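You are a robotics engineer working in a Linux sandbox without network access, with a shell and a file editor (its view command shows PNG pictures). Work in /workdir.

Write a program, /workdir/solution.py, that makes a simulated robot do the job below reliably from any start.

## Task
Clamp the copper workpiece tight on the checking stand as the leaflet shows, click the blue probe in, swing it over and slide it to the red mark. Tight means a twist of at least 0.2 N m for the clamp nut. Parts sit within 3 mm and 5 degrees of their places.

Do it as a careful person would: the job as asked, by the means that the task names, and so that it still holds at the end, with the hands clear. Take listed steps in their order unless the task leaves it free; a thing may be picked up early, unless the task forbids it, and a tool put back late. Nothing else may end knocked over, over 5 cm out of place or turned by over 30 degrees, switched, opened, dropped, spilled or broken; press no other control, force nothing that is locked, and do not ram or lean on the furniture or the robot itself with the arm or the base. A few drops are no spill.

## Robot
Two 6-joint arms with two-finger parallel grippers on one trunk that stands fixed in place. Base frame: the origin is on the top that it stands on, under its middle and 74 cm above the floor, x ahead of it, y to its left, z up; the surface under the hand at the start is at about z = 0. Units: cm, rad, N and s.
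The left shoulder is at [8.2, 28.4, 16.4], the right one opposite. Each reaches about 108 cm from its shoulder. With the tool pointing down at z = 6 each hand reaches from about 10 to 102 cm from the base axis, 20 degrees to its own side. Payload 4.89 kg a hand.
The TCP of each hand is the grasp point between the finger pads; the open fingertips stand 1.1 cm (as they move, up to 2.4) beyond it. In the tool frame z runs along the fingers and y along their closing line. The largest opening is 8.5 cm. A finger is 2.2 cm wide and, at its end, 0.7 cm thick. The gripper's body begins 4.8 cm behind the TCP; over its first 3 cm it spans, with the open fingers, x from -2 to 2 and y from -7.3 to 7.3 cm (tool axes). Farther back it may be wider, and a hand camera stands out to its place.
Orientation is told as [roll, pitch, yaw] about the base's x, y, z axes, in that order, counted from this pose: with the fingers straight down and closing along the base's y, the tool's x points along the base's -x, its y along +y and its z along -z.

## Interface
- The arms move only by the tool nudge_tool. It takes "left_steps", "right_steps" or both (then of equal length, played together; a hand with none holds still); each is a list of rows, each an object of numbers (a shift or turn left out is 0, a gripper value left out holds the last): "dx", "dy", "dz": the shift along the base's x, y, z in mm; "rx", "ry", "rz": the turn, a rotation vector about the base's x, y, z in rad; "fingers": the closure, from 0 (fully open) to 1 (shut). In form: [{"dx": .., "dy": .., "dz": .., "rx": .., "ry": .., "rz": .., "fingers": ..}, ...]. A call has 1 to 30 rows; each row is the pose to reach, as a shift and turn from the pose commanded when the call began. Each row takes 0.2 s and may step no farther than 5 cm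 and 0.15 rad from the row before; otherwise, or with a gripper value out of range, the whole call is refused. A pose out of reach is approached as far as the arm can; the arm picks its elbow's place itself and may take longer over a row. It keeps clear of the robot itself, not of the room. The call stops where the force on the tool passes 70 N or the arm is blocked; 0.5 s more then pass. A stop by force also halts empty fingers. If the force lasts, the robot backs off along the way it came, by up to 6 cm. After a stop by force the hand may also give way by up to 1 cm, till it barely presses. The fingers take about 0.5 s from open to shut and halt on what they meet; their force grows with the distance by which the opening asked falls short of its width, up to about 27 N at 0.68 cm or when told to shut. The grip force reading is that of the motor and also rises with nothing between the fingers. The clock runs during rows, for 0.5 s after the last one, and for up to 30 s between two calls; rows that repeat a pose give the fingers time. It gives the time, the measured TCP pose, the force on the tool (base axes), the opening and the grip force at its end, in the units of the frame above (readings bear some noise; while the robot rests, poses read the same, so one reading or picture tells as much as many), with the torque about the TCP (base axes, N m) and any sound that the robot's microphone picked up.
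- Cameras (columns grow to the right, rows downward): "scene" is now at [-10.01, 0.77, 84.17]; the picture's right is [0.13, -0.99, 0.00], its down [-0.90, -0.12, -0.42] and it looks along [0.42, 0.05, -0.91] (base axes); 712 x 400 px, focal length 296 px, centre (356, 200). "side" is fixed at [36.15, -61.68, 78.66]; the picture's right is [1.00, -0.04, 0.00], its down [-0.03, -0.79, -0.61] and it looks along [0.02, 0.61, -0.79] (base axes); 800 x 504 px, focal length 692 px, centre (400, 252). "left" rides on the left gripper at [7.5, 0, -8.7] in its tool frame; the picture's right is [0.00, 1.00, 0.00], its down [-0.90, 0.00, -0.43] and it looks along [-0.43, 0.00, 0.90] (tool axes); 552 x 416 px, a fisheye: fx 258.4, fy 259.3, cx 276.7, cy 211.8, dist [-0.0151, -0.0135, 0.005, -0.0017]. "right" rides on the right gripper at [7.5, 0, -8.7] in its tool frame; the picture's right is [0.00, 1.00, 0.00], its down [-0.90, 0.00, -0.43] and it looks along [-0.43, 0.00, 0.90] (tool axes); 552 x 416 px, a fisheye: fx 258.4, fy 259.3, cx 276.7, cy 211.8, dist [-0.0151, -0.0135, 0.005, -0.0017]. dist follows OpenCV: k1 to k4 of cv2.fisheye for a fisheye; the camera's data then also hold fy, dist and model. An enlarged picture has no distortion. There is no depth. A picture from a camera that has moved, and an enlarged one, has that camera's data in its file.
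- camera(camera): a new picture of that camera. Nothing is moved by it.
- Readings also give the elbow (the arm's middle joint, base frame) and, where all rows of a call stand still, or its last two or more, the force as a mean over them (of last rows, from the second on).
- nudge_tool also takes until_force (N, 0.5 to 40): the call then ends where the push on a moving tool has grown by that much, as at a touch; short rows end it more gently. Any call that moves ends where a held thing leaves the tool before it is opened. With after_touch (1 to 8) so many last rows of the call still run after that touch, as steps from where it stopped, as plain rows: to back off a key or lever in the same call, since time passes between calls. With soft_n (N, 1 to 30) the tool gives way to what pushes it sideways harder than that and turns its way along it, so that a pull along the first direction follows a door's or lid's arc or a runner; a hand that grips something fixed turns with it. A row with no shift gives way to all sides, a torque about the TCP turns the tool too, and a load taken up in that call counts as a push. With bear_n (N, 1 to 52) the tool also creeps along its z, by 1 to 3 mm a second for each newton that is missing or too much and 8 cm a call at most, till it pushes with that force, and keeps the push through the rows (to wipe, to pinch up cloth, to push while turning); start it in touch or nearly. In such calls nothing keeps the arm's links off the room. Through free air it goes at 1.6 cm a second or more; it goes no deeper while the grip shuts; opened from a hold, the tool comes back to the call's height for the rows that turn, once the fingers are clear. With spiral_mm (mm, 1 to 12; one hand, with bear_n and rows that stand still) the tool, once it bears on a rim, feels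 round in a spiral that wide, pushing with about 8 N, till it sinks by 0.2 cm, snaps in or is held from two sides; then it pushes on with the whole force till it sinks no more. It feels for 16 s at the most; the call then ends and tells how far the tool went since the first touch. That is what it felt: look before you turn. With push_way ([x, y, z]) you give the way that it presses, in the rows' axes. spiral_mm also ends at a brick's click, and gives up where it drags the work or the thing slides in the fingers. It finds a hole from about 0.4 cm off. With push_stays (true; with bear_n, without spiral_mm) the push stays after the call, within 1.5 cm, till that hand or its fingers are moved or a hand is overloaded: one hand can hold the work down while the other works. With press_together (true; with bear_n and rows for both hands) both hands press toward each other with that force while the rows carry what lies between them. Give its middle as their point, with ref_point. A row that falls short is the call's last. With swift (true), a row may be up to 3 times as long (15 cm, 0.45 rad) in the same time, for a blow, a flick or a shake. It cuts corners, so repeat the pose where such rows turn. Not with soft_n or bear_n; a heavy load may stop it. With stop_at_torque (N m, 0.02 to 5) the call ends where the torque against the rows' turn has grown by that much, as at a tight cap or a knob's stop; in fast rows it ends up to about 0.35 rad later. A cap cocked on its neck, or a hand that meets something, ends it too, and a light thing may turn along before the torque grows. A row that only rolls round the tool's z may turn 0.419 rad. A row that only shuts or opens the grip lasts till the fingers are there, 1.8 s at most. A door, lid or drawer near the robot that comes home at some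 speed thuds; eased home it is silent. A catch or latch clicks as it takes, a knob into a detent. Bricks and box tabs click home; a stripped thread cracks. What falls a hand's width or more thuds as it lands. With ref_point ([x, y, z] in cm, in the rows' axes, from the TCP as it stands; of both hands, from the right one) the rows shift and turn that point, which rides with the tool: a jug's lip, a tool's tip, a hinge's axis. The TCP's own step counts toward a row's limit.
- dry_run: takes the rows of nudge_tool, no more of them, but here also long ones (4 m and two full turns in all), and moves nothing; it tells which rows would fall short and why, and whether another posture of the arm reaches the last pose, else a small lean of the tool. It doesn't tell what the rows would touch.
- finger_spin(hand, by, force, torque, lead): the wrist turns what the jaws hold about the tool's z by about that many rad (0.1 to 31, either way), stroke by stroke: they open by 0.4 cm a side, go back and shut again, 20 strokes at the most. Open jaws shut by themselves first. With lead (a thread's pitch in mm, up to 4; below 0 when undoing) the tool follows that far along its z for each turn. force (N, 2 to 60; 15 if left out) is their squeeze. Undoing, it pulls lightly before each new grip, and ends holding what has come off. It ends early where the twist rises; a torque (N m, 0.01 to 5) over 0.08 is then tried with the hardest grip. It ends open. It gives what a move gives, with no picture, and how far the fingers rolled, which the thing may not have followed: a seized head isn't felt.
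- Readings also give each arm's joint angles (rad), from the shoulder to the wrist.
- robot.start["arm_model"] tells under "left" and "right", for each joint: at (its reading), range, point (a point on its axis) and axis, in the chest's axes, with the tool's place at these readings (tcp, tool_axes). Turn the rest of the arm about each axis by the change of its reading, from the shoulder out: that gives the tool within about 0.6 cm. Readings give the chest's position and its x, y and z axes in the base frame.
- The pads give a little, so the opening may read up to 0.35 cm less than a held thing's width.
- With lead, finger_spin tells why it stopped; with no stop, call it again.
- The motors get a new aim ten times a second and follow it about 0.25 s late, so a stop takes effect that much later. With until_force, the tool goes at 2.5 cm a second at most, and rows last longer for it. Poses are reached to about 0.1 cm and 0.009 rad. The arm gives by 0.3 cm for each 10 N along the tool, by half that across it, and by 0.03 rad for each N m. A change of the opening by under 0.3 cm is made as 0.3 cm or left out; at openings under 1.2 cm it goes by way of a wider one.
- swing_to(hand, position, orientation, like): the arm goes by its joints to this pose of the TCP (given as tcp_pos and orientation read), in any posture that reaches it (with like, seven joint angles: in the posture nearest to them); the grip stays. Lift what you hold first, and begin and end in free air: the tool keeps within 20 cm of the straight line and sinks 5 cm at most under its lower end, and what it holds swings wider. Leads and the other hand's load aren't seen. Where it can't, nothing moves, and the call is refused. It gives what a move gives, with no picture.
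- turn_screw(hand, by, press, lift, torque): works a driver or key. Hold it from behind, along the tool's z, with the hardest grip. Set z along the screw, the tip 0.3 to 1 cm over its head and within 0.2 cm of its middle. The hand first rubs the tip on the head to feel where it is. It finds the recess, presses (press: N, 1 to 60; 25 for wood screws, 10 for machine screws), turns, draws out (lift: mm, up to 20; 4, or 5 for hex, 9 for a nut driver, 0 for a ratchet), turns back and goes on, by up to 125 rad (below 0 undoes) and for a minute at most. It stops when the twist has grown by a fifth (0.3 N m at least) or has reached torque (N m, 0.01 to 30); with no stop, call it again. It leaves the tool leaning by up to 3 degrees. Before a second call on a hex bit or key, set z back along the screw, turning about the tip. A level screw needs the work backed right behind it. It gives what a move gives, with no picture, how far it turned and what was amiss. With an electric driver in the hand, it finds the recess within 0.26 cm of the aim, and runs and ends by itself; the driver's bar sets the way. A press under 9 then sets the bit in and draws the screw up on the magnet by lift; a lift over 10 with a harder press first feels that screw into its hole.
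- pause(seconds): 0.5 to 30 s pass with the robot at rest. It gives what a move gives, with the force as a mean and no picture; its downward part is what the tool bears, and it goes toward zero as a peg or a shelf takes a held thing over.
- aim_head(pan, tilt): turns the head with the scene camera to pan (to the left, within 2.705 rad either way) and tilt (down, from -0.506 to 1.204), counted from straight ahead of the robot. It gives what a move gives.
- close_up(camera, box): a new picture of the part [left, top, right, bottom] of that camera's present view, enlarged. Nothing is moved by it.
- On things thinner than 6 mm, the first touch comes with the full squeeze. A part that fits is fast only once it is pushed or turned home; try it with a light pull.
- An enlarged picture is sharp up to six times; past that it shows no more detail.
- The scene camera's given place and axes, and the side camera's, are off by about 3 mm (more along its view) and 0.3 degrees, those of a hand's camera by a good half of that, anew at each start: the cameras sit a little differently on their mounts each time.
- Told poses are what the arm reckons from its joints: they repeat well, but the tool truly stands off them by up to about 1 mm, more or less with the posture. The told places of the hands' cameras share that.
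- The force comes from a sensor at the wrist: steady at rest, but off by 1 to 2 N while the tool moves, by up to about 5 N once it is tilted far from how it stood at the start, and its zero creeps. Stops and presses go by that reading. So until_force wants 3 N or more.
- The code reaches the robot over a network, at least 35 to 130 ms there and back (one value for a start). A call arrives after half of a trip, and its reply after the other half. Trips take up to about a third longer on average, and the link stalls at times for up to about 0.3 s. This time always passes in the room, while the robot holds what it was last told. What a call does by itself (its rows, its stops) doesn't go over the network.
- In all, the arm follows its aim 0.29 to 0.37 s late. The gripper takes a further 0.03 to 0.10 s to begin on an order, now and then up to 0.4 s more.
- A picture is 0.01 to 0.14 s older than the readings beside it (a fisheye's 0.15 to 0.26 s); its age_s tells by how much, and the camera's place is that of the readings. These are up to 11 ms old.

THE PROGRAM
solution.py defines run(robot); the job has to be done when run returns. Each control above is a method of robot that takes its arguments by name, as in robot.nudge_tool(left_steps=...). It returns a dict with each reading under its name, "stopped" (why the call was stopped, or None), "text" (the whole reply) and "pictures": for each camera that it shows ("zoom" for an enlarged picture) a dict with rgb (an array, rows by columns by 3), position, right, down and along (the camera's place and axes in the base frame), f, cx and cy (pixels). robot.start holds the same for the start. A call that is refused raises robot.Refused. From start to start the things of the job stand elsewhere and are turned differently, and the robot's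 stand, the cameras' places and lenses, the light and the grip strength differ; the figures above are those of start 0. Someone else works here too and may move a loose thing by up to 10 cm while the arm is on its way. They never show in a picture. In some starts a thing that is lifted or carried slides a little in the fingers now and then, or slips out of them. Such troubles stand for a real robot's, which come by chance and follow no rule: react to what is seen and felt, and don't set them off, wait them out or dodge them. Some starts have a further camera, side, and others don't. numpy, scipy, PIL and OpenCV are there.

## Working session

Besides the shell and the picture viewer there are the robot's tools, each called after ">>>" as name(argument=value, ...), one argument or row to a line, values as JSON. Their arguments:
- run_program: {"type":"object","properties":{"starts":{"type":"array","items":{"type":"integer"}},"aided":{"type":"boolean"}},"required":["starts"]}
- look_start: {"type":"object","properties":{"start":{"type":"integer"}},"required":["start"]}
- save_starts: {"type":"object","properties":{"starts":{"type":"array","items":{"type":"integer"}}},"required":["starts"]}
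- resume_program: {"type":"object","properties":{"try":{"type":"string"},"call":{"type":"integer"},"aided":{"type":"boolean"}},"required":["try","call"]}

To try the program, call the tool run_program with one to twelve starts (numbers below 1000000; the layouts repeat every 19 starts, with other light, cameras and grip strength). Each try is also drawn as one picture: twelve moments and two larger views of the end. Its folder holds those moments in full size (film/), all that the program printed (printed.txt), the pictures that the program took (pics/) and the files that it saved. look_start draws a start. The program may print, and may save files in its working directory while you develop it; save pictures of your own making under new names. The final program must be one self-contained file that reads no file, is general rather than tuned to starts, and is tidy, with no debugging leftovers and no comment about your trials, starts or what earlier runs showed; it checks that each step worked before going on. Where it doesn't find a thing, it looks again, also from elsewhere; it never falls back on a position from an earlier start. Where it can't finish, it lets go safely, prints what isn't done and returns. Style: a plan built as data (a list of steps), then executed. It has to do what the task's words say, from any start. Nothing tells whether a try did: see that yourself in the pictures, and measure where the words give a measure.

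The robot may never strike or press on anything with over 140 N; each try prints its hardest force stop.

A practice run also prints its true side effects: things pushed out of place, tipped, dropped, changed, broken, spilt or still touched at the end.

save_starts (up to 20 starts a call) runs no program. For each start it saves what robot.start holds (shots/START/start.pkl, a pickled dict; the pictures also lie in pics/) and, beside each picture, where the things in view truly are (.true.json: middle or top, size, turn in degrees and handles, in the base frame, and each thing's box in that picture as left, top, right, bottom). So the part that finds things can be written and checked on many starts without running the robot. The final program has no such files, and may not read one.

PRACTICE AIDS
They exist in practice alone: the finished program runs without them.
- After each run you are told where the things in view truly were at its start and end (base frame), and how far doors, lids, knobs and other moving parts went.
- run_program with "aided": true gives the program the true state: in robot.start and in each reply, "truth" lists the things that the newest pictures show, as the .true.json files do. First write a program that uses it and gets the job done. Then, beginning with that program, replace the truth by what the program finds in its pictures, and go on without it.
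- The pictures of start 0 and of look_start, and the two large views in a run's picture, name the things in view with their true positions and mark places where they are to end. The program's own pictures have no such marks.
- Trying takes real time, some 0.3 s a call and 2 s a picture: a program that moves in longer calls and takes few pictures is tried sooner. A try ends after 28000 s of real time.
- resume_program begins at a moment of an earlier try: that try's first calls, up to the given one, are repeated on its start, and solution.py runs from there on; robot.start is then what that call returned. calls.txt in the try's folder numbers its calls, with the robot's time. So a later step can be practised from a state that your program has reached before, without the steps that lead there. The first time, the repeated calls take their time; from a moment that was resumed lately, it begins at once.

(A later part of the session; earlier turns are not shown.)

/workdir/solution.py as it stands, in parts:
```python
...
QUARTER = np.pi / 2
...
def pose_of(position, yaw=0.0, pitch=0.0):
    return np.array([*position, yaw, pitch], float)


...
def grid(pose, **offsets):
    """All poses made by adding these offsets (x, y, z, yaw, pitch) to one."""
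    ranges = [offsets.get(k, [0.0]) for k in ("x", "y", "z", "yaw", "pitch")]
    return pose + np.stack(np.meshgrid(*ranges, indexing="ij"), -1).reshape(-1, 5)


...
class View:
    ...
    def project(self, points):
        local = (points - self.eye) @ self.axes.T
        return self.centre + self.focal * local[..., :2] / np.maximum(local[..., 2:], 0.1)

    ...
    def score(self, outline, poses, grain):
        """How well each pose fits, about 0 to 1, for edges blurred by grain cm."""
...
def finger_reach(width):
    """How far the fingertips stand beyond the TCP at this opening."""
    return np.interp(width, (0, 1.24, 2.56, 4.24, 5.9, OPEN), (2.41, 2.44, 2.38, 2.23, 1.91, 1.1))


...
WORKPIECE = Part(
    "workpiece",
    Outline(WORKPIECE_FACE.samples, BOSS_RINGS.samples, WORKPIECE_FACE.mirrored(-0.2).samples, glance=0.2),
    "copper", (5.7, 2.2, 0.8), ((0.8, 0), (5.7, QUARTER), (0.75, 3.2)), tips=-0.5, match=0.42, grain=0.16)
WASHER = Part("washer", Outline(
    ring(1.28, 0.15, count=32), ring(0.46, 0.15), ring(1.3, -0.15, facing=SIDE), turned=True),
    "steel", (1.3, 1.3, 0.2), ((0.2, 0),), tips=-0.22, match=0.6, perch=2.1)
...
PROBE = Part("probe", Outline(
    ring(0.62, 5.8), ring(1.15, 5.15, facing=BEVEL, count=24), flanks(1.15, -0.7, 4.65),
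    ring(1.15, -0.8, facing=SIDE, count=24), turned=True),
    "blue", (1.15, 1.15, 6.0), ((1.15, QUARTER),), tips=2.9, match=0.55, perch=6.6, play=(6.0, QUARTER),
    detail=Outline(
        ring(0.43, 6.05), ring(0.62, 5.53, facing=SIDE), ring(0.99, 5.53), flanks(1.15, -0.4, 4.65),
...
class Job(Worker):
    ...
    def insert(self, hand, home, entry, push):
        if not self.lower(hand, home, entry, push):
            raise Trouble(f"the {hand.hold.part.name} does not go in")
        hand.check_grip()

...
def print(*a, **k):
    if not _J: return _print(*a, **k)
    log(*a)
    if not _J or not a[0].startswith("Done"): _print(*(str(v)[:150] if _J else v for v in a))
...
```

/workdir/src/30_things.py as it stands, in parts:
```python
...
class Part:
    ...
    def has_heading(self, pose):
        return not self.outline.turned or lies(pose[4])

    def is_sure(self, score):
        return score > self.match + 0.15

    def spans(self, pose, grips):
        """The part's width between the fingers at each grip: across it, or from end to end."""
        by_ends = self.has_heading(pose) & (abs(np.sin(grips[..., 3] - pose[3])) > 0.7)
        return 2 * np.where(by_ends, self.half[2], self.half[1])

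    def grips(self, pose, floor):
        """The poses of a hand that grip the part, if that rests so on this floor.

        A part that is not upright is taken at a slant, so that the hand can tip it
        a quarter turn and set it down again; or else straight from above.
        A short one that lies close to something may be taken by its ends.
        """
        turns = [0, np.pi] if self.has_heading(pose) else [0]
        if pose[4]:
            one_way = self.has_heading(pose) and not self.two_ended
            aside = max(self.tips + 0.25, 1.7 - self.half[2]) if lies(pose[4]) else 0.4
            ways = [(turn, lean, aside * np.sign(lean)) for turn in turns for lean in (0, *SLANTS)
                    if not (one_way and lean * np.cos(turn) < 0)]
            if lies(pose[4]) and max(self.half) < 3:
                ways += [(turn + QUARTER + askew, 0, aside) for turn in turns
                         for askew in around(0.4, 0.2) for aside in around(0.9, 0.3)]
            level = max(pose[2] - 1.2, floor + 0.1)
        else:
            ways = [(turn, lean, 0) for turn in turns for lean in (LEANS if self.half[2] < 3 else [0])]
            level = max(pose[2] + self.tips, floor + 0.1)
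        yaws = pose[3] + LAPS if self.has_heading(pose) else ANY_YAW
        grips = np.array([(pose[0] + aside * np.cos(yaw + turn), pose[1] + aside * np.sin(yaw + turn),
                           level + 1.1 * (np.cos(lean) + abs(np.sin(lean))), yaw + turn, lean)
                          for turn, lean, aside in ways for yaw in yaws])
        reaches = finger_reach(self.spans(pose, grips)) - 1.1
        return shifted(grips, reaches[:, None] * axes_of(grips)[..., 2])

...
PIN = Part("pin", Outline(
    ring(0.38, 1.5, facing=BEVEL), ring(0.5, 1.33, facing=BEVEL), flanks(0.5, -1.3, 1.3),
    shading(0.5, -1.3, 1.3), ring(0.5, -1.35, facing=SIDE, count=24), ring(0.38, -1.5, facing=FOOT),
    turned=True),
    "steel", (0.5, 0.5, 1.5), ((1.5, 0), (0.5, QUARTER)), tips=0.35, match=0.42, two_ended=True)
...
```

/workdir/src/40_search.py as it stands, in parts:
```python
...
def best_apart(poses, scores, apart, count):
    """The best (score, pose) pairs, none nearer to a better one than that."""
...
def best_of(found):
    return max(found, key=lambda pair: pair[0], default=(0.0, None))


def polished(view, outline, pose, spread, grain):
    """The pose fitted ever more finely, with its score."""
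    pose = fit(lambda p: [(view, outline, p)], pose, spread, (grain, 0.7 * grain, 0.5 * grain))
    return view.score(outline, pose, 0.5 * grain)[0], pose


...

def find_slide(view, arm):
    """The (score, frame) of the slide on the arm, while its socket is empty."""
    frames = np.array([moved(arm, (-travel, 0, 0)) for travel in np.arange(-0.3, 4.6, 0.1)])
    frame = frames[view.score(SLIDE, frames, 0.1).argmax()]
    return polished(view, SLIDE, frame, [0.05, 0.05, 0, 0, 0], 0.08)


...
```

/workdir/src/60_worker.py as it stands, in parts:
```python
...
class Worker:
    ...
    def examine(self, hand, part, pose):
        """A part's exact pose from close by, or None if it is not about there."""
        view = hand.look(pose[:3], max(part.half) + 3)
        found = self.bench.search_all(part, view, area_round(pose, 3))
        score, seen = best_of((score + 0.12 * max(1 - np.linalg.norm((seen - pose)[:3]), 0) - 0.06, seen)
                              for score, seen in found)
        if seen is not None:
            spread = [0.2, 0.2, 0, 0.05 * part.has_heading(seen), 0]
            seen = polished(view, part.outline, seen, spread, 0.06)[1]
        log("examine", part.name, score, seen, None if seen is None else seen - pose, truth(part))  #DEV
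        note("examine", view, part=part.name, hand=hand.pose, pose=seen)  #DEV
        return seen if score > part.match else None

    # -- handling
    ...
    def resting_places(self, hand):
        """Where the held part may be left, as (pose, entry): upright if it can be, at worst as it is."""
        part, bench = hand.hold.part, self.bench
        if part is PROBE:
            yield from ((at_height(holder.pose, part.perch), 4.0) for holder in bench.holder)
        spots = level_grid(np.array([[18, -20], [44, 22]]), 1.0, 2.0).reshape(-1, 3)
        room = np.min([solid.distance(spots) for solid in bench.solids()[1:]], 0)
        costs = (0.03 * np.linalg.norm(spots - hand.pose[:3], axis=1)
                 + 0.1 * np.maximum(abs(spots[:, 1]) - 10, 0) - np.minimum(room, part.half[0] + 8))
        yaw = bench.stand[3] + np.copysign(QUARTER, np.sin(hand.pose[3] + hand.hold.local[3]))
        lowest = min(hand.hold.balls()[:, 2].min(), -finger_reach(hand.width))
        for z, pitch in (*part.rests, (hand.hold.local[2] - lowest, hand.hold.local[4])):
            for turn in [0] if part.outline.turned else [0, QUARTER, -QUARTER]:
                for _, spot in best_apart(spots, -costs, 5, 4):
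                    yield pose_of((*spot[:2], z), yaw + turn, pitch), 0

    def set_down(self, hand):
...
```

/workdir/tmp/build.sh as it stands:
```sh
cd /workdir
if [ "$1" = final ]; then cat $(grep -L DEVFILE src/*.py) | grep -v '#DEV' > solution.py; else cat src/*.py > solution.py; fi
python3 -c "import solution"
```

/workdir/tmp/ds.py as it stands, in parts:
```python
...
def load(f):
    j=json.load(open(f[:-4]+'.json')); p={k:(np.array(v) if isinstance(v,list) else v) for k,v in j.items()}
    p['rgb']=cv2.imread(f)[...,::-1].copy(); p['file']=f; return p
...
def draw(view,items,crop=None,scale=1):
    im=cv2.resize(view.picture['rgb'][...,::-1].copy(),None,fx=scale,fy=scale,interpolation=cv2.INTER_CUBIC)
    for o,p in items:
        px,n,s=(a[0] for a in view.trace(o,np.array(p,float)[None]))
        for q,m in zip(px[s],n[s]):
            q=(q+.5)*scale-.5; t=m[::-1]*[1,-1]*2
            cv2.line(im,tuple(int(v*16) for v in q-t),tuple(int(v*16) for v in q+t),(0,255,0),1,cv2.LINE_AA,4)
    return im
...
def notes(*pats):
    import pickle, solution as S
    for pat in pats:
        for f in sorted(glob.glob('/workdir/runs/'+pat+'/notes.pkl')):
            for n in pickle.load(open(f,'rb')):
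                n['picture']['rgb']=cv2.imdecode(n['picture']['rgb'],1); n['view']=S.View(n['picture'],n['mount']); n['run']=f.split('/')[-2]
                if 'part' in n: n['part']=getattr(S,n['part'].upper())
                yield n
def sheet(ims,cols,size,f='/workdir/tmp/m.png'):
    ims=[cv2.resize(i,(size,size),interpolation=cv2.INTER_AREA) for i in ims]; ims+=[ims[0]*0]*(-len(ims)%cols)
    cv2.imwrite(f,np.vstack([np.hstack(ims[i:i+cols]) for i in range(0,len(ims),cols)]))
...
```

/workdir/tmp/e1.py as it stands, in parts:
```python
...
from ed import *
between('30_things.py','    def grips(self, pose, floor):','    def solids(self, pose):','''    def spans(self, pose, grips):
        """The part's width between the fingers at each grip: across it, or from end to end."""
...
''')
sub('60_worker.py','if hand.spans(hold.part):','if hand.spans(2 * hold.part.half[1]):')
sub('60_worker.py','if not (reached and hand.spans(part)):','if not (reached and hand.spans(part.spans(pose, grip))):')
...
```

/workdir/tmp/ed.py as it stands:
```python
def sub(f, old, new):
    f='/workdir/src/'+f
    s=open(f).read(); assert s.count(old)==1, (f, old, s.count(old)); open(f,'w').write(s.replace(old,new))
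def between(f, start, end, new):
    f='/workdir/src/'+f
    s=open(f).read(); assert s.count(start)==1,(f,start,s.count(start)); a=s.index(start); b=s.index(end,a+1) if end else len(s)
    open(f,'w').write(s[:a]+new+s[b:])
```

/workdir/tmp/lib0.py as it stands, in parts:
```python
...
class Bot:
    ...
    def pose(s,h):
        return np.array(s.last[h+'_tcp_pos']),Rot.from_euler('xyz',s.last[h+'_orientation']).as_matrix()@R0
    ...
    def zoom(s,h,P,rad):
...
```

```bash
cd /workdir; cat > tmp/t1.py <<'E'
import sys,time; sys.path[:0]=['.','tmp']
from ds import *
from solution import *
ims=[]
k=0
for n in notes('044_start62'):
    if n['kind']=='examine' and n['part'] is WORKPIECE and n['pose'] is not None and n['pose'][2]>5 and k<1:
        k+=1; ims.append(draw(n['view'],[(WORKPIECE.outline,n['pose'])]))
k=0
for n in notes('044_start65'):
    if n['kind']=='round' and n['part'] is WASHER and k<1:
        k+=1; v=n['view']; c=v.project(np.array([36.3,-5.6,2.8])).astype(int); ims.append(v.picture['rgb'][max(c[1]-120,0):c[1]+120,max(c[0]-120,0):c[0]+120,::-1].copy())
for n in notes('044_start64'):
    if n['kind']=='round' and n['part'] is PROBE and np.linalg.norm(n['spot'][:2]-[4.7,1.4])<12:
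        print(n['spot']); ims.append(n['view'].picture['rgb'][...,::-1].copy()); break
F=[f for f in sorted(glob.glob('runs/044_start64/pics/*zoom.png')) if json.load(open(f[:-4]+'.json'))['position'][2]>70]
ims.append(cv2.imread(F[-7]))
sheet(ims,2,560)
E
OMP_NUM_THREADS=1 python3 tmp/t1.py
```

```text
[ 5.42 -1.65  0.  ]
```

View /workdir/tmp/m.png

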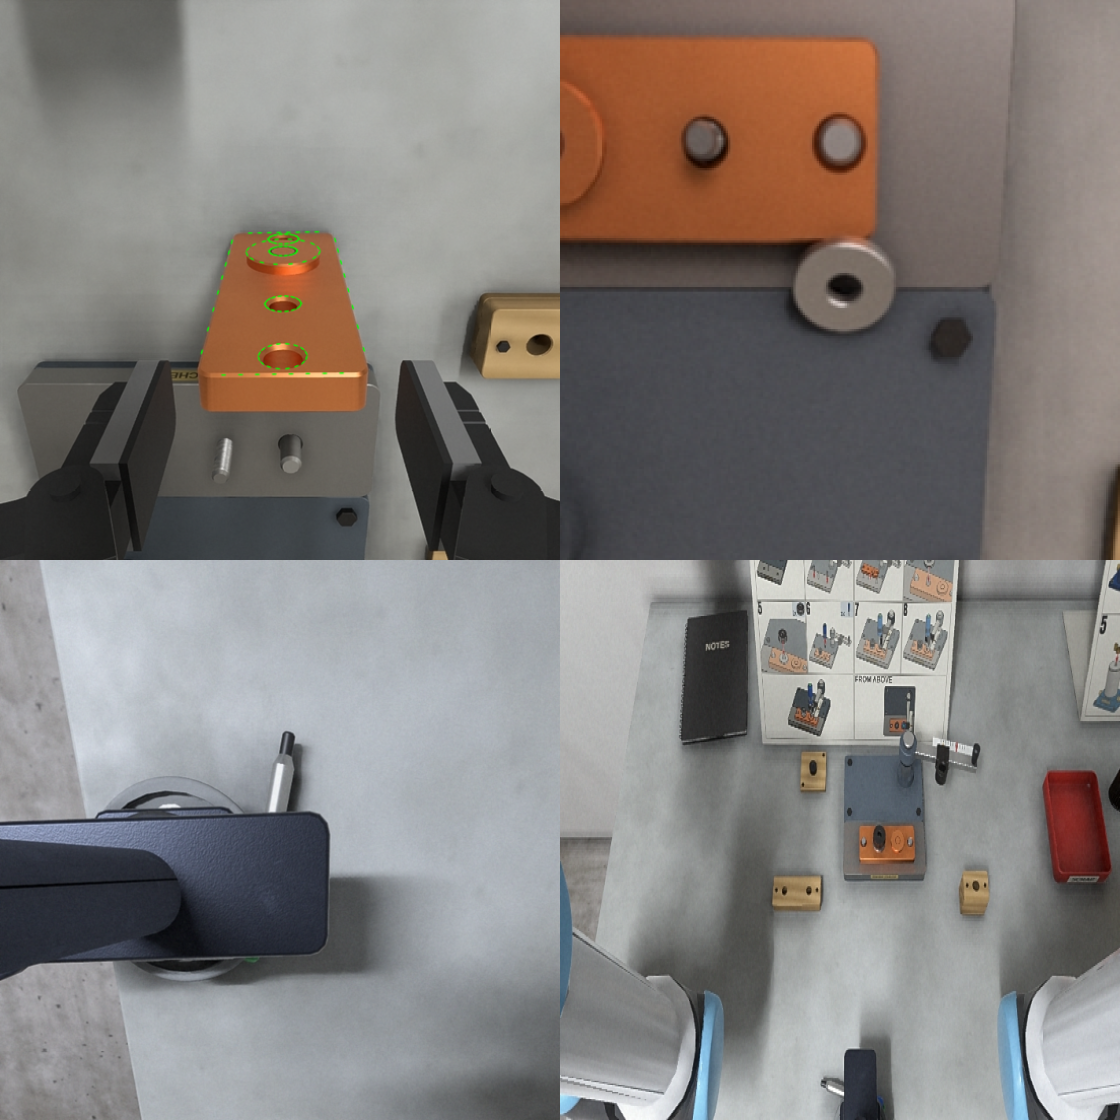

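```bash
cd /workdir; cat > tmp/e.py <<'E'
import sys; sys.path.insert(0,'tmp')
from ed import *
sub('60_worker.py','''            for turn in [0] if part.outline.turned else [0, QUARTER, -QUARTER]:
                for _, spot in best_apart(spots, -costs, 5, 4):
                    yield pose_of((*spot[:2], z), yaw + turn, pitch), 0
''','''            for _, spot in best_apart(spots, -costs, 4, 8):
                for turn in [0] if part.outline.turned else [0, np.pi]:
                    yield pose_of((*spot[:2], z), yaw + turn, pitch), 0
''')
sub('30_things.py','''                           level + 1.1 * (np.cos(lean) + abs(np.sin(lean))), yaw + turn, lean)
''','''                           level + 1.1 * (np.cos(lean) + abs(np.sin(lean))), yaw + turn, lean)
''')
sub('30_things.py','''        reaches = finger_reach(self.spans(pose, grips)) - 1.1
''','''        if pose[4]:
            grips[grips[:, 4] == 0, 2] += max(pose[2] - floor - 3, 0)
        reaches = finger_reach(self.spans(pose, grips)) - 1.1
''')
sub('40_search.py','''def find_slide(''','''def find_propped(view, part, pose):
    """The best (score, pose) of a part that seems to rest at that pose but leans on something."""
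    headings = [0] if part.has_heading(pose) else [0, QUARTER]
    starts = grid(pose, z=[0.4], yaw=headings, pitch=[-0.4, 0.4])
    return best_of(polished(view, part.outline, start, [0.4, 0.4, 0.4, 0.2, 0.2], 0.15) for start in starts)


def find_slide(''')
E
python3 tmp/e.py; sh tmp/build.sh; cat > tmp/t1.py <<'E'
import sys,time; sys.path[:0]=['.','tmp']
from ds import *
from solution import *
for n in notes('044_start65','042_start59','043_start57','040_*'):
    if n['kind']=='examine' and n['pose'] is not None:
        v=n['view']; part=n['part']; T=[t for t in n['truth'] if part.name in t['name'] and 'leaf' not in t['name'] and 'slide' not in t['name']]
        t=min(T,key=lambda t:np.linalg.norm(n['pose'][:3]-t['centre']))
        d=np.linalg.norm(n['pose'][:3]-t['centre'])
        if d>.4:
            s,p=find_propped(v,part,n['pose'])
            print(n['run'],n['call'],part.name,'off %.1f tilt %d'%(d,t['tilt']),'level %.2f'%v.score(part.outline,n['pose'],.04)[0],'propped %.2f'%s,p-n['pose'],p[:3]-t['centre'] if d<2 else '')
E
OMP_NUM_THREADS=1 timeout 500 python3 tmp/t1.py
```

```text
044_start65 394 washer off 0.8 tilt 30 level 0.37 propped 0.95 [-0.3  -0.11  0.46 -0.04  0.53] [ 0.16  0.1  -0.14]
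044_start65 535 washer off 0.8 tilt 30 level 0.35 propped 0.95 [-0.31 -0.11  0.46 -0.04  0.52] [ 0.16  0.1  -0.14]
042_start59 298 pin off 13.0 tilt 180 level 0.46 propped 0.92 [ 0.31 -0.1   0.55 -0.05 -0.42] 
042_start59 310 pin off 19.3 tilt 180 level 0.28 propped 0.25 [ 0.12 -0.25 -0.32  0.11  0.39] 
042_start59 316 pin off 17.5 tilt 180 level 0.31 propped 0.36 [ 0.01  0.02  0.1  -0.04  0.15] 
042_start59 330 pin off 23.1 tilt 180 level 0.28 propped 0.33 [ 0.25  0.7   0.12  0.05 -0.43] 
042_start59 348 pin off 16.6 tilt 180 level 0.49 propped 0.79 [ 0.2  -0.11  1.41 -0.03 -0.53] 
042_start59 355 pin off 16.6 tilt 180 level 0.45 propped 0.59 [-0.07  0.28  0.59  1.18 -0.3 ] 
042_start59 414 pin off 33.3 tilt 180 level 0.18 propped 0.22 [ 0.19  0.11  0.32 -0.09  0.34] 
042_start59 458 pin off 16.6 tilt 180 level 0.45 propped 0.78 [ 0.23 -0.09  1.34 -0.03 -0.54] 
043_start57 661 nut off 30.6 tilt 58 level 0.17 propped 0.26 [ 0.09 -0.25  0.58 -0.22 -0.49] 
043_start57 701 nut off 14.5 tilt 58 level 0.30 propped 0.40 [-0.11 -0.3   0.46  2.    0.52] 
043_start57 759 nut off 15.1 tilt 58 level 0.29 propped 0.35 [ 0.26 -0.07  0.23 -0.19 -0.42] 
040_start47 456 probe off 0.4 tilt 3 level 0.70 propped 0.36 [-0.05 -0.23  0.89  0.13  0.35] [-0.08  0.19  0.89]
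```

```bash
cd /workdir; cat > tmp/e.py <<'E'
import sys; sys.path.insert(0,'tmp')
from ed import *
sub('40_search.py','''    """The best (score, pose) of a part that seems to rest at that pose but leans on something."""
    headings = [0] if part.has_heading(pose) else [0, QUARTER]
    starts = grid(pose, z=[0.4], yaw=headings, pitch=[-0.4, 0.4])
    return best_of(polished(view, part.outline, start, [0.4, 0.4, 0.4, 0.2, 0.2], 0.15) for start in starts)
''','''    """If a part near that pose plainly leans on something, the pose in which it would lie level."""
    starts = grid(pose, z=[0.4], yaw=[0] if part.has_heading(pose) else [0, QUARTER], pitch=[-0.4, 0.4])
    score, seen = best_of(polished(view, part.outline, start, [0.4, 0.4, 0.4, 0.2, 0.2], 0.15)
                          for start in starts)
    return pose_of((*seen[:2], pose[2]), seen[3], pose[4]) if part.is_sure(score - 0.1) else None
''')
sub('60_worker.py','''        return seen if score > part.match else None
''','''        if score > part.match:
            return seen
        return None if seen is None or part is PIN else find_propped(view, part, seen)
''')
E
python3 tmp/e.py; sh tmp/build.sh; python3 -c "import solution"
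```

```text
(no output)
```

>>> run_program(
  starts=[200,201,202,203,204,205,206,207,208,209,210,211],
  aided=true,
)

```text
start 200: the program ran to its end; ended at 1891 s after 1274 calls; force stops 0; side effects: none; picture: runs/045_start200/film.png
truly, at the start (base frame, cm): locating pin middle [16.8, -8.7, 1.5], turned 10.0 degrees; locating pin middle [22.1, 11.3, 1.5], turned 126.0 degrees; copper test workpiece middle [24.7, -10.0, 0.8], turned 78.0 degrees; clamp washer middle [44.5, 10.5, 2.1], turned -90.0 degrees; clamp nut middle [44.3, 5.4, 0.8], turned -70.0 degrees; gauging probe middle [27.0, -23.0, 6.6], turned -90.0 degrees; probe leaflet middle [59.2, -17.6, 13.3], turned -91.0 degrees; probe slide middle [40.9, -16.8, 7.9], slid to 0.0 (shut 0.0, open 4.2); swing arm middle [42.3, -15.3, 8.0], turned to 80.0 degrees (shut 0.0, open 80.0); scrap tray middle [36.0, -45.8, 1.5], turned -90.0 degrees; clogged element middle [41.0, -57.0, 2.8], turned -90.0 degrees; notebook middle [60.0, 35.0, 0.7], turned -84.0 degrees; new element middle [31.0, -57.0, 2.8], turned -90.0 degrees
truly, at the end (base frame, cm): locating pin middle [33.0, -0.7, 2.1], turned 79.0 degrees; locating pin middle [33.0, -10.3, 2.1], turned 124.0 degrees; copper test workpiece middle [33.0, -5.4, 2.8], turned -90.0 degrees; clamp washer middle [33.0, -3.8, 3.4], turned -171.0 degrees; clamp nut middle [33.0, -3.9, 4.3], turned 123.0 degrees; gauging probe middle [37.0, -17.5, 13.3], turned -107.0 degrees; probe slide middle [39.9, -17.2, 7.9], slid to 0.66 (shut 0.0, open 4.2); swing arm middle [41.6, -15.1, 8.0], turned to 72.8 degrees (shut 0.0, open 80.0); probe leaflet middle [59.2, -17.6, 13.3], turned -91.0 degrees
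truly, parts that move: probe slide slides from 0 (shut) to 42 (open) mm: 0 at the start, 0 to 6.6 on the way, 6.6 at the end; swing arm turns from 0 (shut) to 80 (open) degrees: 80 at the start, 72.8 to 80 on the way, 72.8 at the end
Setback while trying to put the probe in its socket: the probe does not go in.
Setback while trying to put the probe in its socket: the right hand was stopped on its way: stopped in row 7 (right hand): the held thing left the too
Setback while trying to put the probe in its socket: the probe is nowhere to be seen.
Setback while trying to put the probe in its socket: the probe is nowhere to be seen.
Setback while trying to put the probe in its socket: the probe is nowhere to be seen.
Setback while trying to put the probe in its socket: the probe is nowhere to be seen.
Setback while trying to put the probe in its socket: the probe is nowhere to be seen.
Setback while trying to put the probe in its socket: the probe is nowhere to be seen.
Not done: put the probe in its socket; see that the probe has clicked in; swing the probe over; slide the probe to the red mark; see that the probe is still in.

start 201: the program ran to its end; ended at 803 s after 379 calls; force stops 0; side effects: none; picture: runs/045_start201/film.png
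truly, at the start (base frame, cm): locating pin middle [25.0, 12.6, 1.5], turned -58.0 degrees; locating pin middle [34.3, 6.6, 1.5], turned -180.0 degrees; copper test workpiece middle [21.4, 24.6, 0.8], turned -65.0 degrees; clamp washer middle [44.5, 10.5, 2.1], turned -90.0 degrees; clamp nut middle [30.5, 7.4, 0.8], turned -81.0 degrees; gauging probe middle [27.0, -23.0, 6.6], turned -90.0 degrees; swing arm middle [42.3, -15.3, 8.0], turned to 80.0 degrees (shut 0.0, open 80.0); probe slide middle [40.9, -16.8, 7.9], slid to 0.0 (shut 0.0, open 4.2); notebook middle [60.0, 35.0, 0.7], turned -84.0 degrees; probe leaflet middle [61.0, -12.6, 13.3], turned -86.0 degrees
truly, at the end (base frame, cm): locating pin middle [33.0, -10.3, 2.1], turned -57.0 degrees; locating pin middle [33.0, -0.7, 2.1], turned 114.0 degrees; copper test workpiece middle [33.0, -5.5, 2.8], turned -90.0 degrees; clamp washer middle [32.9, -3.9, 3.4], turned -148.0 degrees; clamp nut middle [33.0, -3.9, 4.3], turned 98.0 degrees; gauging probe middle [33.0, -7.7, 9.8], turned -171.0 degrees; probe leaflet middle [61.0, -12.6, 13.3], turned -86.0 degrees; swing arm middle [37.6, -10.1, 8.0], turned to 0.1 degrees (shut 0.0, open 80.0); probe slide middle [33.0, -9.1, 7.9], slid to 2.76 (shut 0.0, open 4.2)
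truly, parts that move: swing arm turns from 0 (shut) to 80 (open) degrees: 80 at the start, -0 to 80 on the way, 0.1 at the end; probe slide slides from 0 (shut) to 42 (open) mm: 0 at the start, 0 to 27.6 on the way, 27.6 at the end
The job is done.

start 202: the program ran to its end; ended at 757 s after 460 calls; force stops 0; side effects: none; picture: runs/045_start202/film.png
truly, at the start (base frame, cm): locating pin middle [30.4, 18.8, 1.5], turned -64.0 degrees; locating pin middle [36.9, 9.6, 1.5], turned 30.0 degrees; copper test workpiece middle [25.5, -3.1, 0.8], turned -86.0 degrees; clamp washer middle [44.5, 10.5, 2.1], turned -90.0 degrees; clamp nut middle [17.8, 17.4, 0.8], turned -172.0 degrees; gauging probe middle [27.0, -23.0, 6.6], turned -90.0 degrees; probe leaflet middle [58.6, -1.0, 13.3], turned -86.0 degrees; swing arm middle [42.3, -15.3, 8.0], turned to 80.0 degrees (shut 0.0, open 80.0); probe slide middle [40.9, -16.8, 7.9], slid to 0.0 (shut 0.0, open 4.2); notebook middle [60.0, 35.0, 0.7], turned -84.0 degrees
truly, at the end (base frame, cm): locating pin middle [33.0, -0.7, 2.1], turned -177.0 degrees; locating pin middle [33.0, -10.3, 2.1], turned 30.0 degrees; copper test workpiece middle [25.5, -3.1, 0.8], turned -86.0 degrees; clamp washer middle [44.5, 10.5, 2.1], turned -90.0 degrees; clamp nut middle [17.8, 17.4, 0.8], turned -172.0 degrees; gauging probe middle [27.0, -23.0, 6.6], turned -90.0 degrees; probe slide middle [40.9, -16.8, 7.9], slid to 0.0 (shut 0.0, open 4.2); swing arm middle [42.3, -15.3, 8.0], turned to 80.0 degrees (shut 0.0, open 80.0); probe leaflet middle [58.6, -1.0, 13.3], turned -86.0 degrees
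truly, parts that move: swing arm turns from 0 (shut) to 80 (open) degrees: 80 at the start, 80 to 80 on the way, 80 at the end; probe slide slides from 0 (shut) to 42 (open) mm: 0 at the start, 0 to 0 on the way, 0 at the end
Setback while trying to lay the workpiece on the pins: the fingers did not get round the workpiece.
Setback while trying to lay the workpiece on the pins: the fingers did not get round the workpiece.
Setback while trying to lay the workpiece on the pins: the fingers did not get round the workpiece.
Setback while trying to lay the workpiece on the pins: the fingers did not get round the workpiece.
Setback while trying to lay the workpiece on the pins: the fingers did not get round the workpiece.
Setback while trying to lay the workpiece on the pins: the fingers did not get round the workpiece.
Setback while trying to lay the workpiece on the pins: the fingers did not get round the workpiece.
Setback while trying to lay the workpiece on the pins: the fingers did not get round the workpiece.
Not done: lay the workpiece on the pins; put the washer on the stud; screw the nut on; tighten the nut; put the probe in its socket; see that the probe has clic

start 203: the program ran to its end; ended at 2689 s after 1621 calls; force stops 0; side effects: none; picture: runs/045_start203/film.png
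truly, at the start (base frame, cm): locating pin middle [23.3, -18.2, 1.5], turned 140.0 degrees; locating pin middle [37.7, -3.1, 1.5], turned 153.0 degrees; copper test workpiece middle [33.5, 23.0, 0.8], turned -12.0 degrees; clamp washer middle [34.5, 15.5, 2.1], turned -90.0 degrees; clamp nut middle [24.4, 32.9, 0.8], turned 78.0 degrees; gauging probe middle [17.0, -18.0, 6.6], turned -90.0 degrees; swing arm middle [32.3, -10.3, 8.0], turned to 80.0 degrees (shut 0.0, open 80.0); probe slide middle [30.9, -11.8, 7.9], slid to 0.0 (shut 0.0, open 4.2); probe leaflet middle [52.5, -0.2, 13.3], turned -91.0 degrees; notebook middle [50.0, 40.0, 0.7], turned -84.0 degrees
truly, at the end (base frame, cm): locating pin middle [23.0, -5.3, 2.1], turned 140.0 degrees; locating pin middle [23.0, 4.3, 2.1], turned 48.0 degrees; copper test workpiece middle [23.0, -0.4, 2.8], turned -90.0 degrees; clamp washer middle [23.0, 1.2, 3.4], turned -144.0 degrees; clamp nut middle [23.0, 1.1, 4.3], turned -95.0 degrees; gauging probe middle [23.0, -2.8, 9.8], turned -170.0 degrees; probe leaflet middle [52.5, -0.2, 13.3], turned -91.0 degrees
truly, parts that move: swing arm turns from 0 (shut) to 80 (open) degrees: 80 at the start, -0 to 80 on the way, 0.4 at the end; probe slide slides from 0 (shut) to 42 (open) mm: 0 at the start, 0 to 27.6 on the way, 27.6 at the end
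Setback while trying to screw the nut on: the fingers did not get round the nut.
Setback while trying to screw the nut on: the nut has slipped in the fingers.
Setback while trying to screw the nut on: no hand gets at the nut.
Setback while trying to screw the nut on: no hand gets at the nut.
Setback while trying to screw the nut on: the nut is nowhere to be seen.
The job is done.

start 204: the program ran to its end; ended at 824 s after 357 calls; force stops 0; side effects: none; picture: runs/045_start204/film.png
truly, at the start (base frame, cm): locating pin middle [24.7, 9.5, 1.5], turned -21.0 degrees; locating pin middle [38.6, 10.6, 1.5], turned -158.0 degrees; copper test workpiece middle [17.8, -9.5, 0.8], turned -158.0 degrees; clamp washer middle [44.5, 10.5, 2.1], turned -90.0 degrees; clamp nut middle [28.0, 0.4, 0.8], turned -37.0 degrees; gauging probe middle [27.0, -23.0, 6.6], turned -90.0 degrees; probe leaflet middle [60.6, 3.2, 13.3], turned -93.0 degrees; probe slide middle [40.9, -16.8, 7.9], slid to 0.0 (shut 0.0, open 4.2); swing arm middle [42.3, -15.3, 8.0], turned to 80.0 degrees (shut 0.0, open 80.0); notebook middle [60.0, 35.0, 0.7], turned -84.0 degrees; scrap tray middle [36.0, -45.8, 1.5], turned -90.0 degrees
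truly, at the end (base frame, cm): locating pin middle [33.0, -0.7, 2.1], turned -90.0 degrees; locating pin middle [33.0, -10.3, 2.1], turned -160.0 degrees; copper test workpiece middle [33.0, -5.5, 2.8], turned -90.0 degrees; clamp washer middle [33.0, -3.8, 3.4], turned -174.0 degrees; clamp nut middle [33.0, -3.9, 4.3], turned 96.0 degrees; gauging probe middle [33.0, -7.7, 9.8], turned -170.0 degrees; swing arm middle [37.6, -10.1, 8.0], turned to 0.1 degrees (shut 0.0, open 80.0); probe slide middle [33.0, -9.1, 7.9], slid to 2.82 (shut 0.0, open 4.2); probe leaflet middle [60.6, 3.2, 13.3], turned -93.0 degrees
truly, parts that move: probe slide slides from 0 (shut) to 42 (open) mm: 0 at the start, 0 to 28.2 on the way, 28.2 at the end; swing arm turns from 0 (shut) to 80 (open) degrees: 80 at the start, -0 to 80 on the way, 0.1 at the end
The job is done.

start 205: the program ran to its end; ended at 1221 s after 391 calls; force stops 0; side effects: none; picture: runs/045_start205/film.png
truly, at the start (base frame, cm): locating pin middle [47.0, 18.1, 1.5], turned 130.0 degrees; locating pin middle [24.4, 17.7, 1.5], turned -65.0 degrees; copper test workpiece middle [16.1, 2.7, 0.8], turned 145.0 degrees; clamp washer middle [39.5, 5.5, 2.1], turned -90.0 degrees; clamp nut middle [38.1, 0.5, 0.8], turned 117.0 degrees; gauging probe middle [22.0, -28.0, 6.6], turned -90.0 degrees; probe leaflet middle [56.9, -11.0, 13.3], turned -90.0 degrees; swing arm middle [37.3, -20.3, 8.0], turned to 80.0 degrees (shut 0.0, open 80.0); probe slide middle [35.9, -21.8, 7.9], slid to 0.0 (shut 0.0, open 4.2); notebook middle [55.0, 30.0, 0.7], turned -84.0 degrees
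truly, at the end (base frame, cm): locating pin middle [28.0, -5.7, 2.1], turned 58.0 degrees; locating pin middle [28.0, -15.3, 2.1], turned -59.0 degrees; copper test workpiece middle [28.0, -10.4, 2.8], turned -90.0 degrees; clamp washer middle [28.0, -8.8, 3.4], turned -149.0 degrees; clamp nut middle [28.0, -8.9, 4.3], turned -45.0 degrees; gauging probe middle [28.0, -12.7, 9.8], turned -170.0 degrees; probe leaflet middle [56.9, -11.0, 13.3], turned -90.0 degrees; swing arm middle [32.6, -15.1, 8.0], turned to 0.1 degrees (shut 0.0, open 80.0); probe slide middle [28.0, -14.1, 7.9], slid to 2.79 (shut 0.0, open 4.2); notebook middle [55.0, 30.0, 0.7], turned -84.0 degrees
truly, parts that move: swing arm turns from 0 (shut) to 80 (open) degrees: 80 at the start, -0 to 80 on the way, 0.1 at the end; probe slide slides from 0 (shut) to 42 (open) mm: 0 at the start, 0 to 27.9 on the way, 27.9 at the end
The job is done.

start 206: the program ran to its end; ended at 863 s after 384 calls; force stops 0; side effects: none; picture: runs/045_start206/film.png
truly, at the start (base frame, cm): locating pin middle [21.8, 13.9, 1.5], turned -20.0 degrees; locating pin middle [49.5, -6.5, 1.5], turned 167.0 degrees; copper test workpiece middle [12.1, 13.4, 0.8], turned -29.0 degrees; clamp washer middle [44.5, 10.5, 2.1], turned -90.0 degrees; clamp nut middle [44.5, 19.1, 0.8], turned 22.0 degrees; gauging probe middle [27.0, -23.0, 6.6], turned -90.0 degrees; probe leaflet middle [61.9, -8.9, 13.3], turned -91.0 degrees; swing arm middle [42.3, -15.3, 8.0], turned to 80.0 degrees (shut 0.0, open 80.0); probe slide middle [40.9, -16.8, 7.9], slid to 0.0 (shut 0.0, open 4.2); notebook middle [60.0, 35.0, 0.7], turned -84.0 degrees
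truly, at the end (base frame, cm): locating pin middle [33.0, -0.7, 2.1], turned -83.0 degrees; locating pin middle [33.0, -10.3, 2.1], turned 169.0 degrees; copper test workpiece middle [33.0, -5.4, 2.8], turned -90.0 degrees; clamp washer middle [33.0, -3.8, 3.4], turned -150.0 degrees; clamp nut middle [33.0, -3.9, 4.3], turned 172.0 degrees; gauging probe middle [33.0, -7.7, 9.8], turned -170.0 degrees; swing arm middle [37.6, -10.1, 8.0], turned to 0.1 degrees (shut 0.0, open 80.0); probe leaflet middle [61.9, -8.9, 13.3], turned -91.0 degrees; probe slide middle [33.0, -9.1, 7.9], slid to 2.75 (shut 0.0, open 4.2)
truly, parts that move: swing arm turns from 0 (shut) to 80 (open) degrees: 80 at the start, -0 to 80 on the way, 0.1 at the end; probe slide slides from 0 (shut) to 42 (open) mm: 0 at the start, 0 to 27.5 on the way, 27.5 at the end
The job is done.

start 207: the program ran to its end; ended at 777 s after 355 calls; force stops 0; side effects: none; picture: runs/045_start207/film.png
truly, at the start (base frame, cm): locating pin middle [27.0, -8.4, 1.5], turned -107.0 degrees; locating pin middle [38.7, 12.3, 1.5], turned 9.0 degrees; copper test workpiece middle [19.0, -2.1, 0.8], turned -94.0 degrees; clamp washer middle [44.5, 10.5, 2.1], turned -90.0 degrees; clamp nut middle [31.7, 7.3, 0.8], turned 102.0 degrees; gauging probe middle [27.0, -23.0, 6.6], turned -90.0 degrees; swing arm middle [42.3, -15.3, 8.0], turned to 80.0 degrees (shut 0.0, open 80.0); probe slide middle [40.9, -16.8, 7.9], slid to 0.0 (shut 0.0, open 4.2); probe leaflet middle [60.6, -3.1, 13.3], turned -90.0 degrees; notebook middle [60.0, 35.0, 0.7], turned -84.0 degrees; scrap tray middle [36.0, -45.8, 1.5], turned -90.0 degrees
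truly, at the end (base frame, cm): locating pin middle [33.0, -0.7, 2.1], turned -29.0 degrees; locating pin middle [33.0, -10.3, 2.1], turned 10.0 degrees; copper test workpiece middle [33.0, -5.4, 2.8], turned -90.0 degrees; clamp washer middle [33.0, -3.8, 3.4], turned -137.0 degrees; clamp nut middle [33.0, -3.9, 4.3], turned -81.0 degrees; gauging probe middle [33.0, -7.7, 9.8], turned -170.0 degrees; swing arm middle [37.6, -10.1, 8.0], turned to 0.1 degrees (shut 0.0, open 80.0); probe slide middle [33.0, -9.1, 7.9], slid to 2.75 (shut 0.0, open 4.2); probe leaflet middle [60.6, -3.1, 13.3], turned -90.0 degrees
truly, parts that move: swing arm turns from 0 (shut) to 80 (open) degrees: 80 at the start, -0 to 80 on the way, 0.1 at the end; probe slide slides from 0 (shut) to 42 (open) mm: 0 at the start, 0 to 27.5 on the way, 27.5 at the end
The job is done.

start 208: the program ran to its end; ended at 903 s after 412 calls; force stops 0; side effects: none; picture: runs/045_start208/film.png
truly, at the start (base frame, cm): locating pin middle [42.8, 19.0, 1.5], turned -2.0 degrees; locating pin middle [13.8, -17.8, 1.5], turned -48.0 degrees; copper test workpiece middle [9.1, 17.5, 0.8], turned 87.0 degrees; clamp washer middle [39.5, 5.5, 2.1], turned -90.0 degrees; clamp nut middle [19.1, -5.3, 0.8], turned 45.0 degrees; gauging probe middle [22.0, -28.0, 6.6], turned -90.0 degrees; probe leaflet middle [56.4, -3.3, 13.3], turned -91.0 degrees; notebook middle [55.0, 30.0, 0.7], turned -84.0 degrees; swing arm middle [37.3, -20.3, 8.0], turned to 80.0 degrees (shut 0.0, open 80.0); probe slide middle [35.9, -21.8, 7.9], slid to 0.0 (shut 0.0, open 4.2)
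truly, at the end (base frame, cm): locating pin middle [28.0, -15.3, 2.1], turned 1.0 degrees; locating pin middle [28.0, -5.7, 2.1], turned 34.0 degrees; copper test workpiece middle [27.9, -10.5, 2.8], turned -90.0 degrees; clamp washer middle [28.0, -8.9, 3.4], turned -139.0 degrees; clamp nut middle [28.0, -8.9, 4.3], turned -93.0 degrees; gauging probe middle [28.0, -12.7, 9.8], turned -170.0 degrees; swing arm middle [32.6, -15.1, 8.0], turned to 0.1 degrees (shut 0.0, open 80.0); probe slide middle [28.0, -14.1, 7.9], slid to 2.8 (shut 0.0, open 4.2); probe leaflet middle [56.4, -3.3, 13.3], turned -91.0 degrees; notebook middle [55.0, 30.0, 0.7], turned -84.0 degrees
truly, parts that move: swing arm turns from 0 (shut) to 80 (open) degrees: 80 at the start, -0 to 80 on the way, 0.1 at the end; probe slide slides from 0 (shut) to 42 (open) mm: 0 at the start, 0 to 28 on the way, 28 at the end
The job is done.

start 209: the program ran to its end; ended at 954 s after 439 calls; force stops 0; side effects: none; picture: runs/045_start209/film.png
truly, at the start (base frame, cm): locating pin middle [25.7, 2.0, 1.5], turned 126.0 degrees; locating pin middle [15.8, -13.4, 1.5], turned -63.0 degrees; copper test workpiece middle [22.8, -8.9, 0.8], turned -103.0 degrees; clamp washer middle [44.5, 10.5, 2.1], turned -90.0 degrees; clamp nut middle [24.5, 27.4, 0.8], turned -8.0 degrees; gauging probe middle [27.0, -23.0, 6.6], turned -90.0 degrees; probe leaflet middle [57.9, -9.2, 13.3], turned -90.0 degrees; swing arm middle [42.3, -15.3, 8.0], turned to 80.0 degrees (shut 0.0, open 80.0); probe slide middle [40.9, -16.8, 7.9], slid to 0.0 (shut 0.0, open 4.2); notebook middle [60.0, 35.0, 0.7], turned -84.0 degrees; scrap tray middle [36.0, -45.8, 1.5],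 turned -90.0 degrees
truly, at the end (base frame, cm): locating pin middle [33.0, -10.3, 2.1], turned 125.0 degrees; locating pin middle [33.0, -0.7, 2.1], turned 15.0 degrees; copper test workpiece middle [32.9, -5.5, 2.8], turned -90.0 degrees; clamp washer middle [33.0, -3.9, 3.4], turned -149.0 degrees; clamp nut middle [33.0, -3.9, 4.3], turned 137.0 degrees; gauging probe middle [32.9, -7.7, 9.8], turned -170.0 degrees; probe leaflet middle [57.9, -9.2, 13.3], turned -90.0 degrees; swing arm middle [37.6, -10.1, 8.0], turned to 0.1 degrees (shut 0.0, open 80.0); probe slide middle [32.9, -9.1, 7.9], slid to 2.88 (shut 0.0, open 4.2)
truly, parts that move: swing arm turns from 0 (shut) to 80 (open) degrees: 80 at the start, -0 to 80 on the way, 0.1 at the end; probe slide slides from 0 (shut) to 42 (open) mm: 0 at the start, 0 to 28.8 on the way, 28.8 at the end
Setback while trying to lay the workpiece on the pins: the fingers did not get round the workpiece.
The job is done.

start 210: the program ran to its end; ended at 966 s after 447 calls; force stops 0; side effects: none; picture: runs/045_start210/film.png
truly, at the start (base frame, cm): locating pin middle [15.1, -9.7, 1.5], turned 178.0 degrees; locating pin middle [22.9, -2.1, 1.5], turned -150.0 degrees; copper test workpiece middle [17.3, 6.2, 0.8], turned -111.0 degrees; clamp washer middle [44.5, 5.5, 2.1], turned -90.0 degrees; clamp nut middle [36.4, 17.6, 0.8], turned -95.0 degrees; gauging probe middle [27.0, -28.0, 6.6], turned -90.0 degrees; swing arm middle [42.3, -20.3, 8.0], turned to 80.0 degrees (shut 0.0, open 80.0); probe slide middle [40.9, -21.8, 7.9], slid to 0.0 (shut 0.0, open 4.2); probe leaflet middle [60.6, -5.5, 13.3], turned -88.0 degrees; notebook middle [60.0, 30.0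, 0.7], turned -84.0 degrees
truly, at the end (base frame, cm): locating pin middle [33.0, -5.7, 2.1], turned -113.0 degrees; locating pin middle [33.0, -15.3, 2.1], turned -149.0 degrees; copper test workpiece middle [33.0, -10.5, 2.8], turned -90.0 degrees; clamp washer middle [33.0, -8.9, 3.4], turned -142.0 degrees; clamp nut middle [33.0, -8.9, 4.3], turned 83.0 degrees; gauging probe middle [33.0, -12.7, 9.8], turned -159.0 degrees; swing arm middle [37.6, -15.1, 8.0], turned to 0.0 degrees (shut 0.0, open 80.0); probe slide middle [33.0, -14.1, 7.9], slid to 2.82 (shut 0.0, open 4.2); probe leaflet middle [60.6, -5.5, 13.3], turned -88.0 degrees
truly, parts that move: swing arm turns from 0 (shut) to 80 (open) degrees: 80 at the start, -0 to 80 on the way, 0 at the end; probe slide slides from 0 (shut) to 42 (open) mm: 0 at the start, 0 to 28.2 on the way, 28.2 at the end
Setback while trying to lay the workpiece on the pins: the workpiece has slipped in the fingers.
Setback while trying to lay the workpiece on the pins: the workpiece has slipped in the fingers.
The job is done.

start 211: the program ran to its end; ended at 786 s after 352 calls; force stops 0; side effects: none; picture: runs/045_start211/film.png
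truly, at the start (base frame, cm): locating pin middle [20.2, -3.2, 1.5], turned 68.0 degrees; locating pin middle [29.3, -16.7, 1.5], turned 95.0 degrees; copper test workpiece middle [18.5, 14.2, 0.8], turned -24.0 degrees; clamp washer middle [44.5, 10.5, 2.1], turned -90.0 degrees; clamp nut middle [48.1, 20.5, 0.8], turned -152.0 degrees; gauging probe middle [27.0, -23.0, 6.6], turned -90.0 degrees; probe leaflet middle [57.9, -11.9, 13.3], turned -88.0 degrees; swing arm middle [42.3, -15.3, 8.0], turned to 80.0 degrees (shut 0.0, open 80.0); probe slide middle [40.9, -16.8, 7.9], slid to 0.0 (shut 0.0, open 4.2); notebook middle [60.0, 35.0, 0.7], turned -84.0 degrees
truly, at the end (base frame, cm): locating pin middle [33.0, -10.3, 2.1], turned 67.0 degrees; locating pin middle [33.0, -0.7, 2.1], turned 151.0 degrees; copper test workpiece middle [33.0, -5.4, 2.8], turned -90.0 degrees; clamp washer middle [33.0, -3.9, 3.4], turned -141.0 degrees; clamp nut middle [33.0, -3.9, 4.3], turned 41.0 degrees; gauging probe middle [33.0, -7.7, 9.8], turned -171.0 degrees; probe leaflet middle [57.9, -11.9, 13.3], turned -88.0 degrees; swing arm middle [37.6, -10.1, 8.0], turned to 0.1 degrees (shut 0.0, open 80.0); probe slide middle [33.0, -9.1, 7.9], slid to 2.79 (shut 0.0, open 4.2)
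truly, parts that move: swing arm turns from 0 (shut) to 80 (open) degrees: 80 at the start, -0 to 80 on the way, 0.1 at the end; probe slide slides from 0 (shut) to 42 (open) mm: 0 at the start, 0 to 27.9 on the way, 27.9 at the end
The job is done.
```

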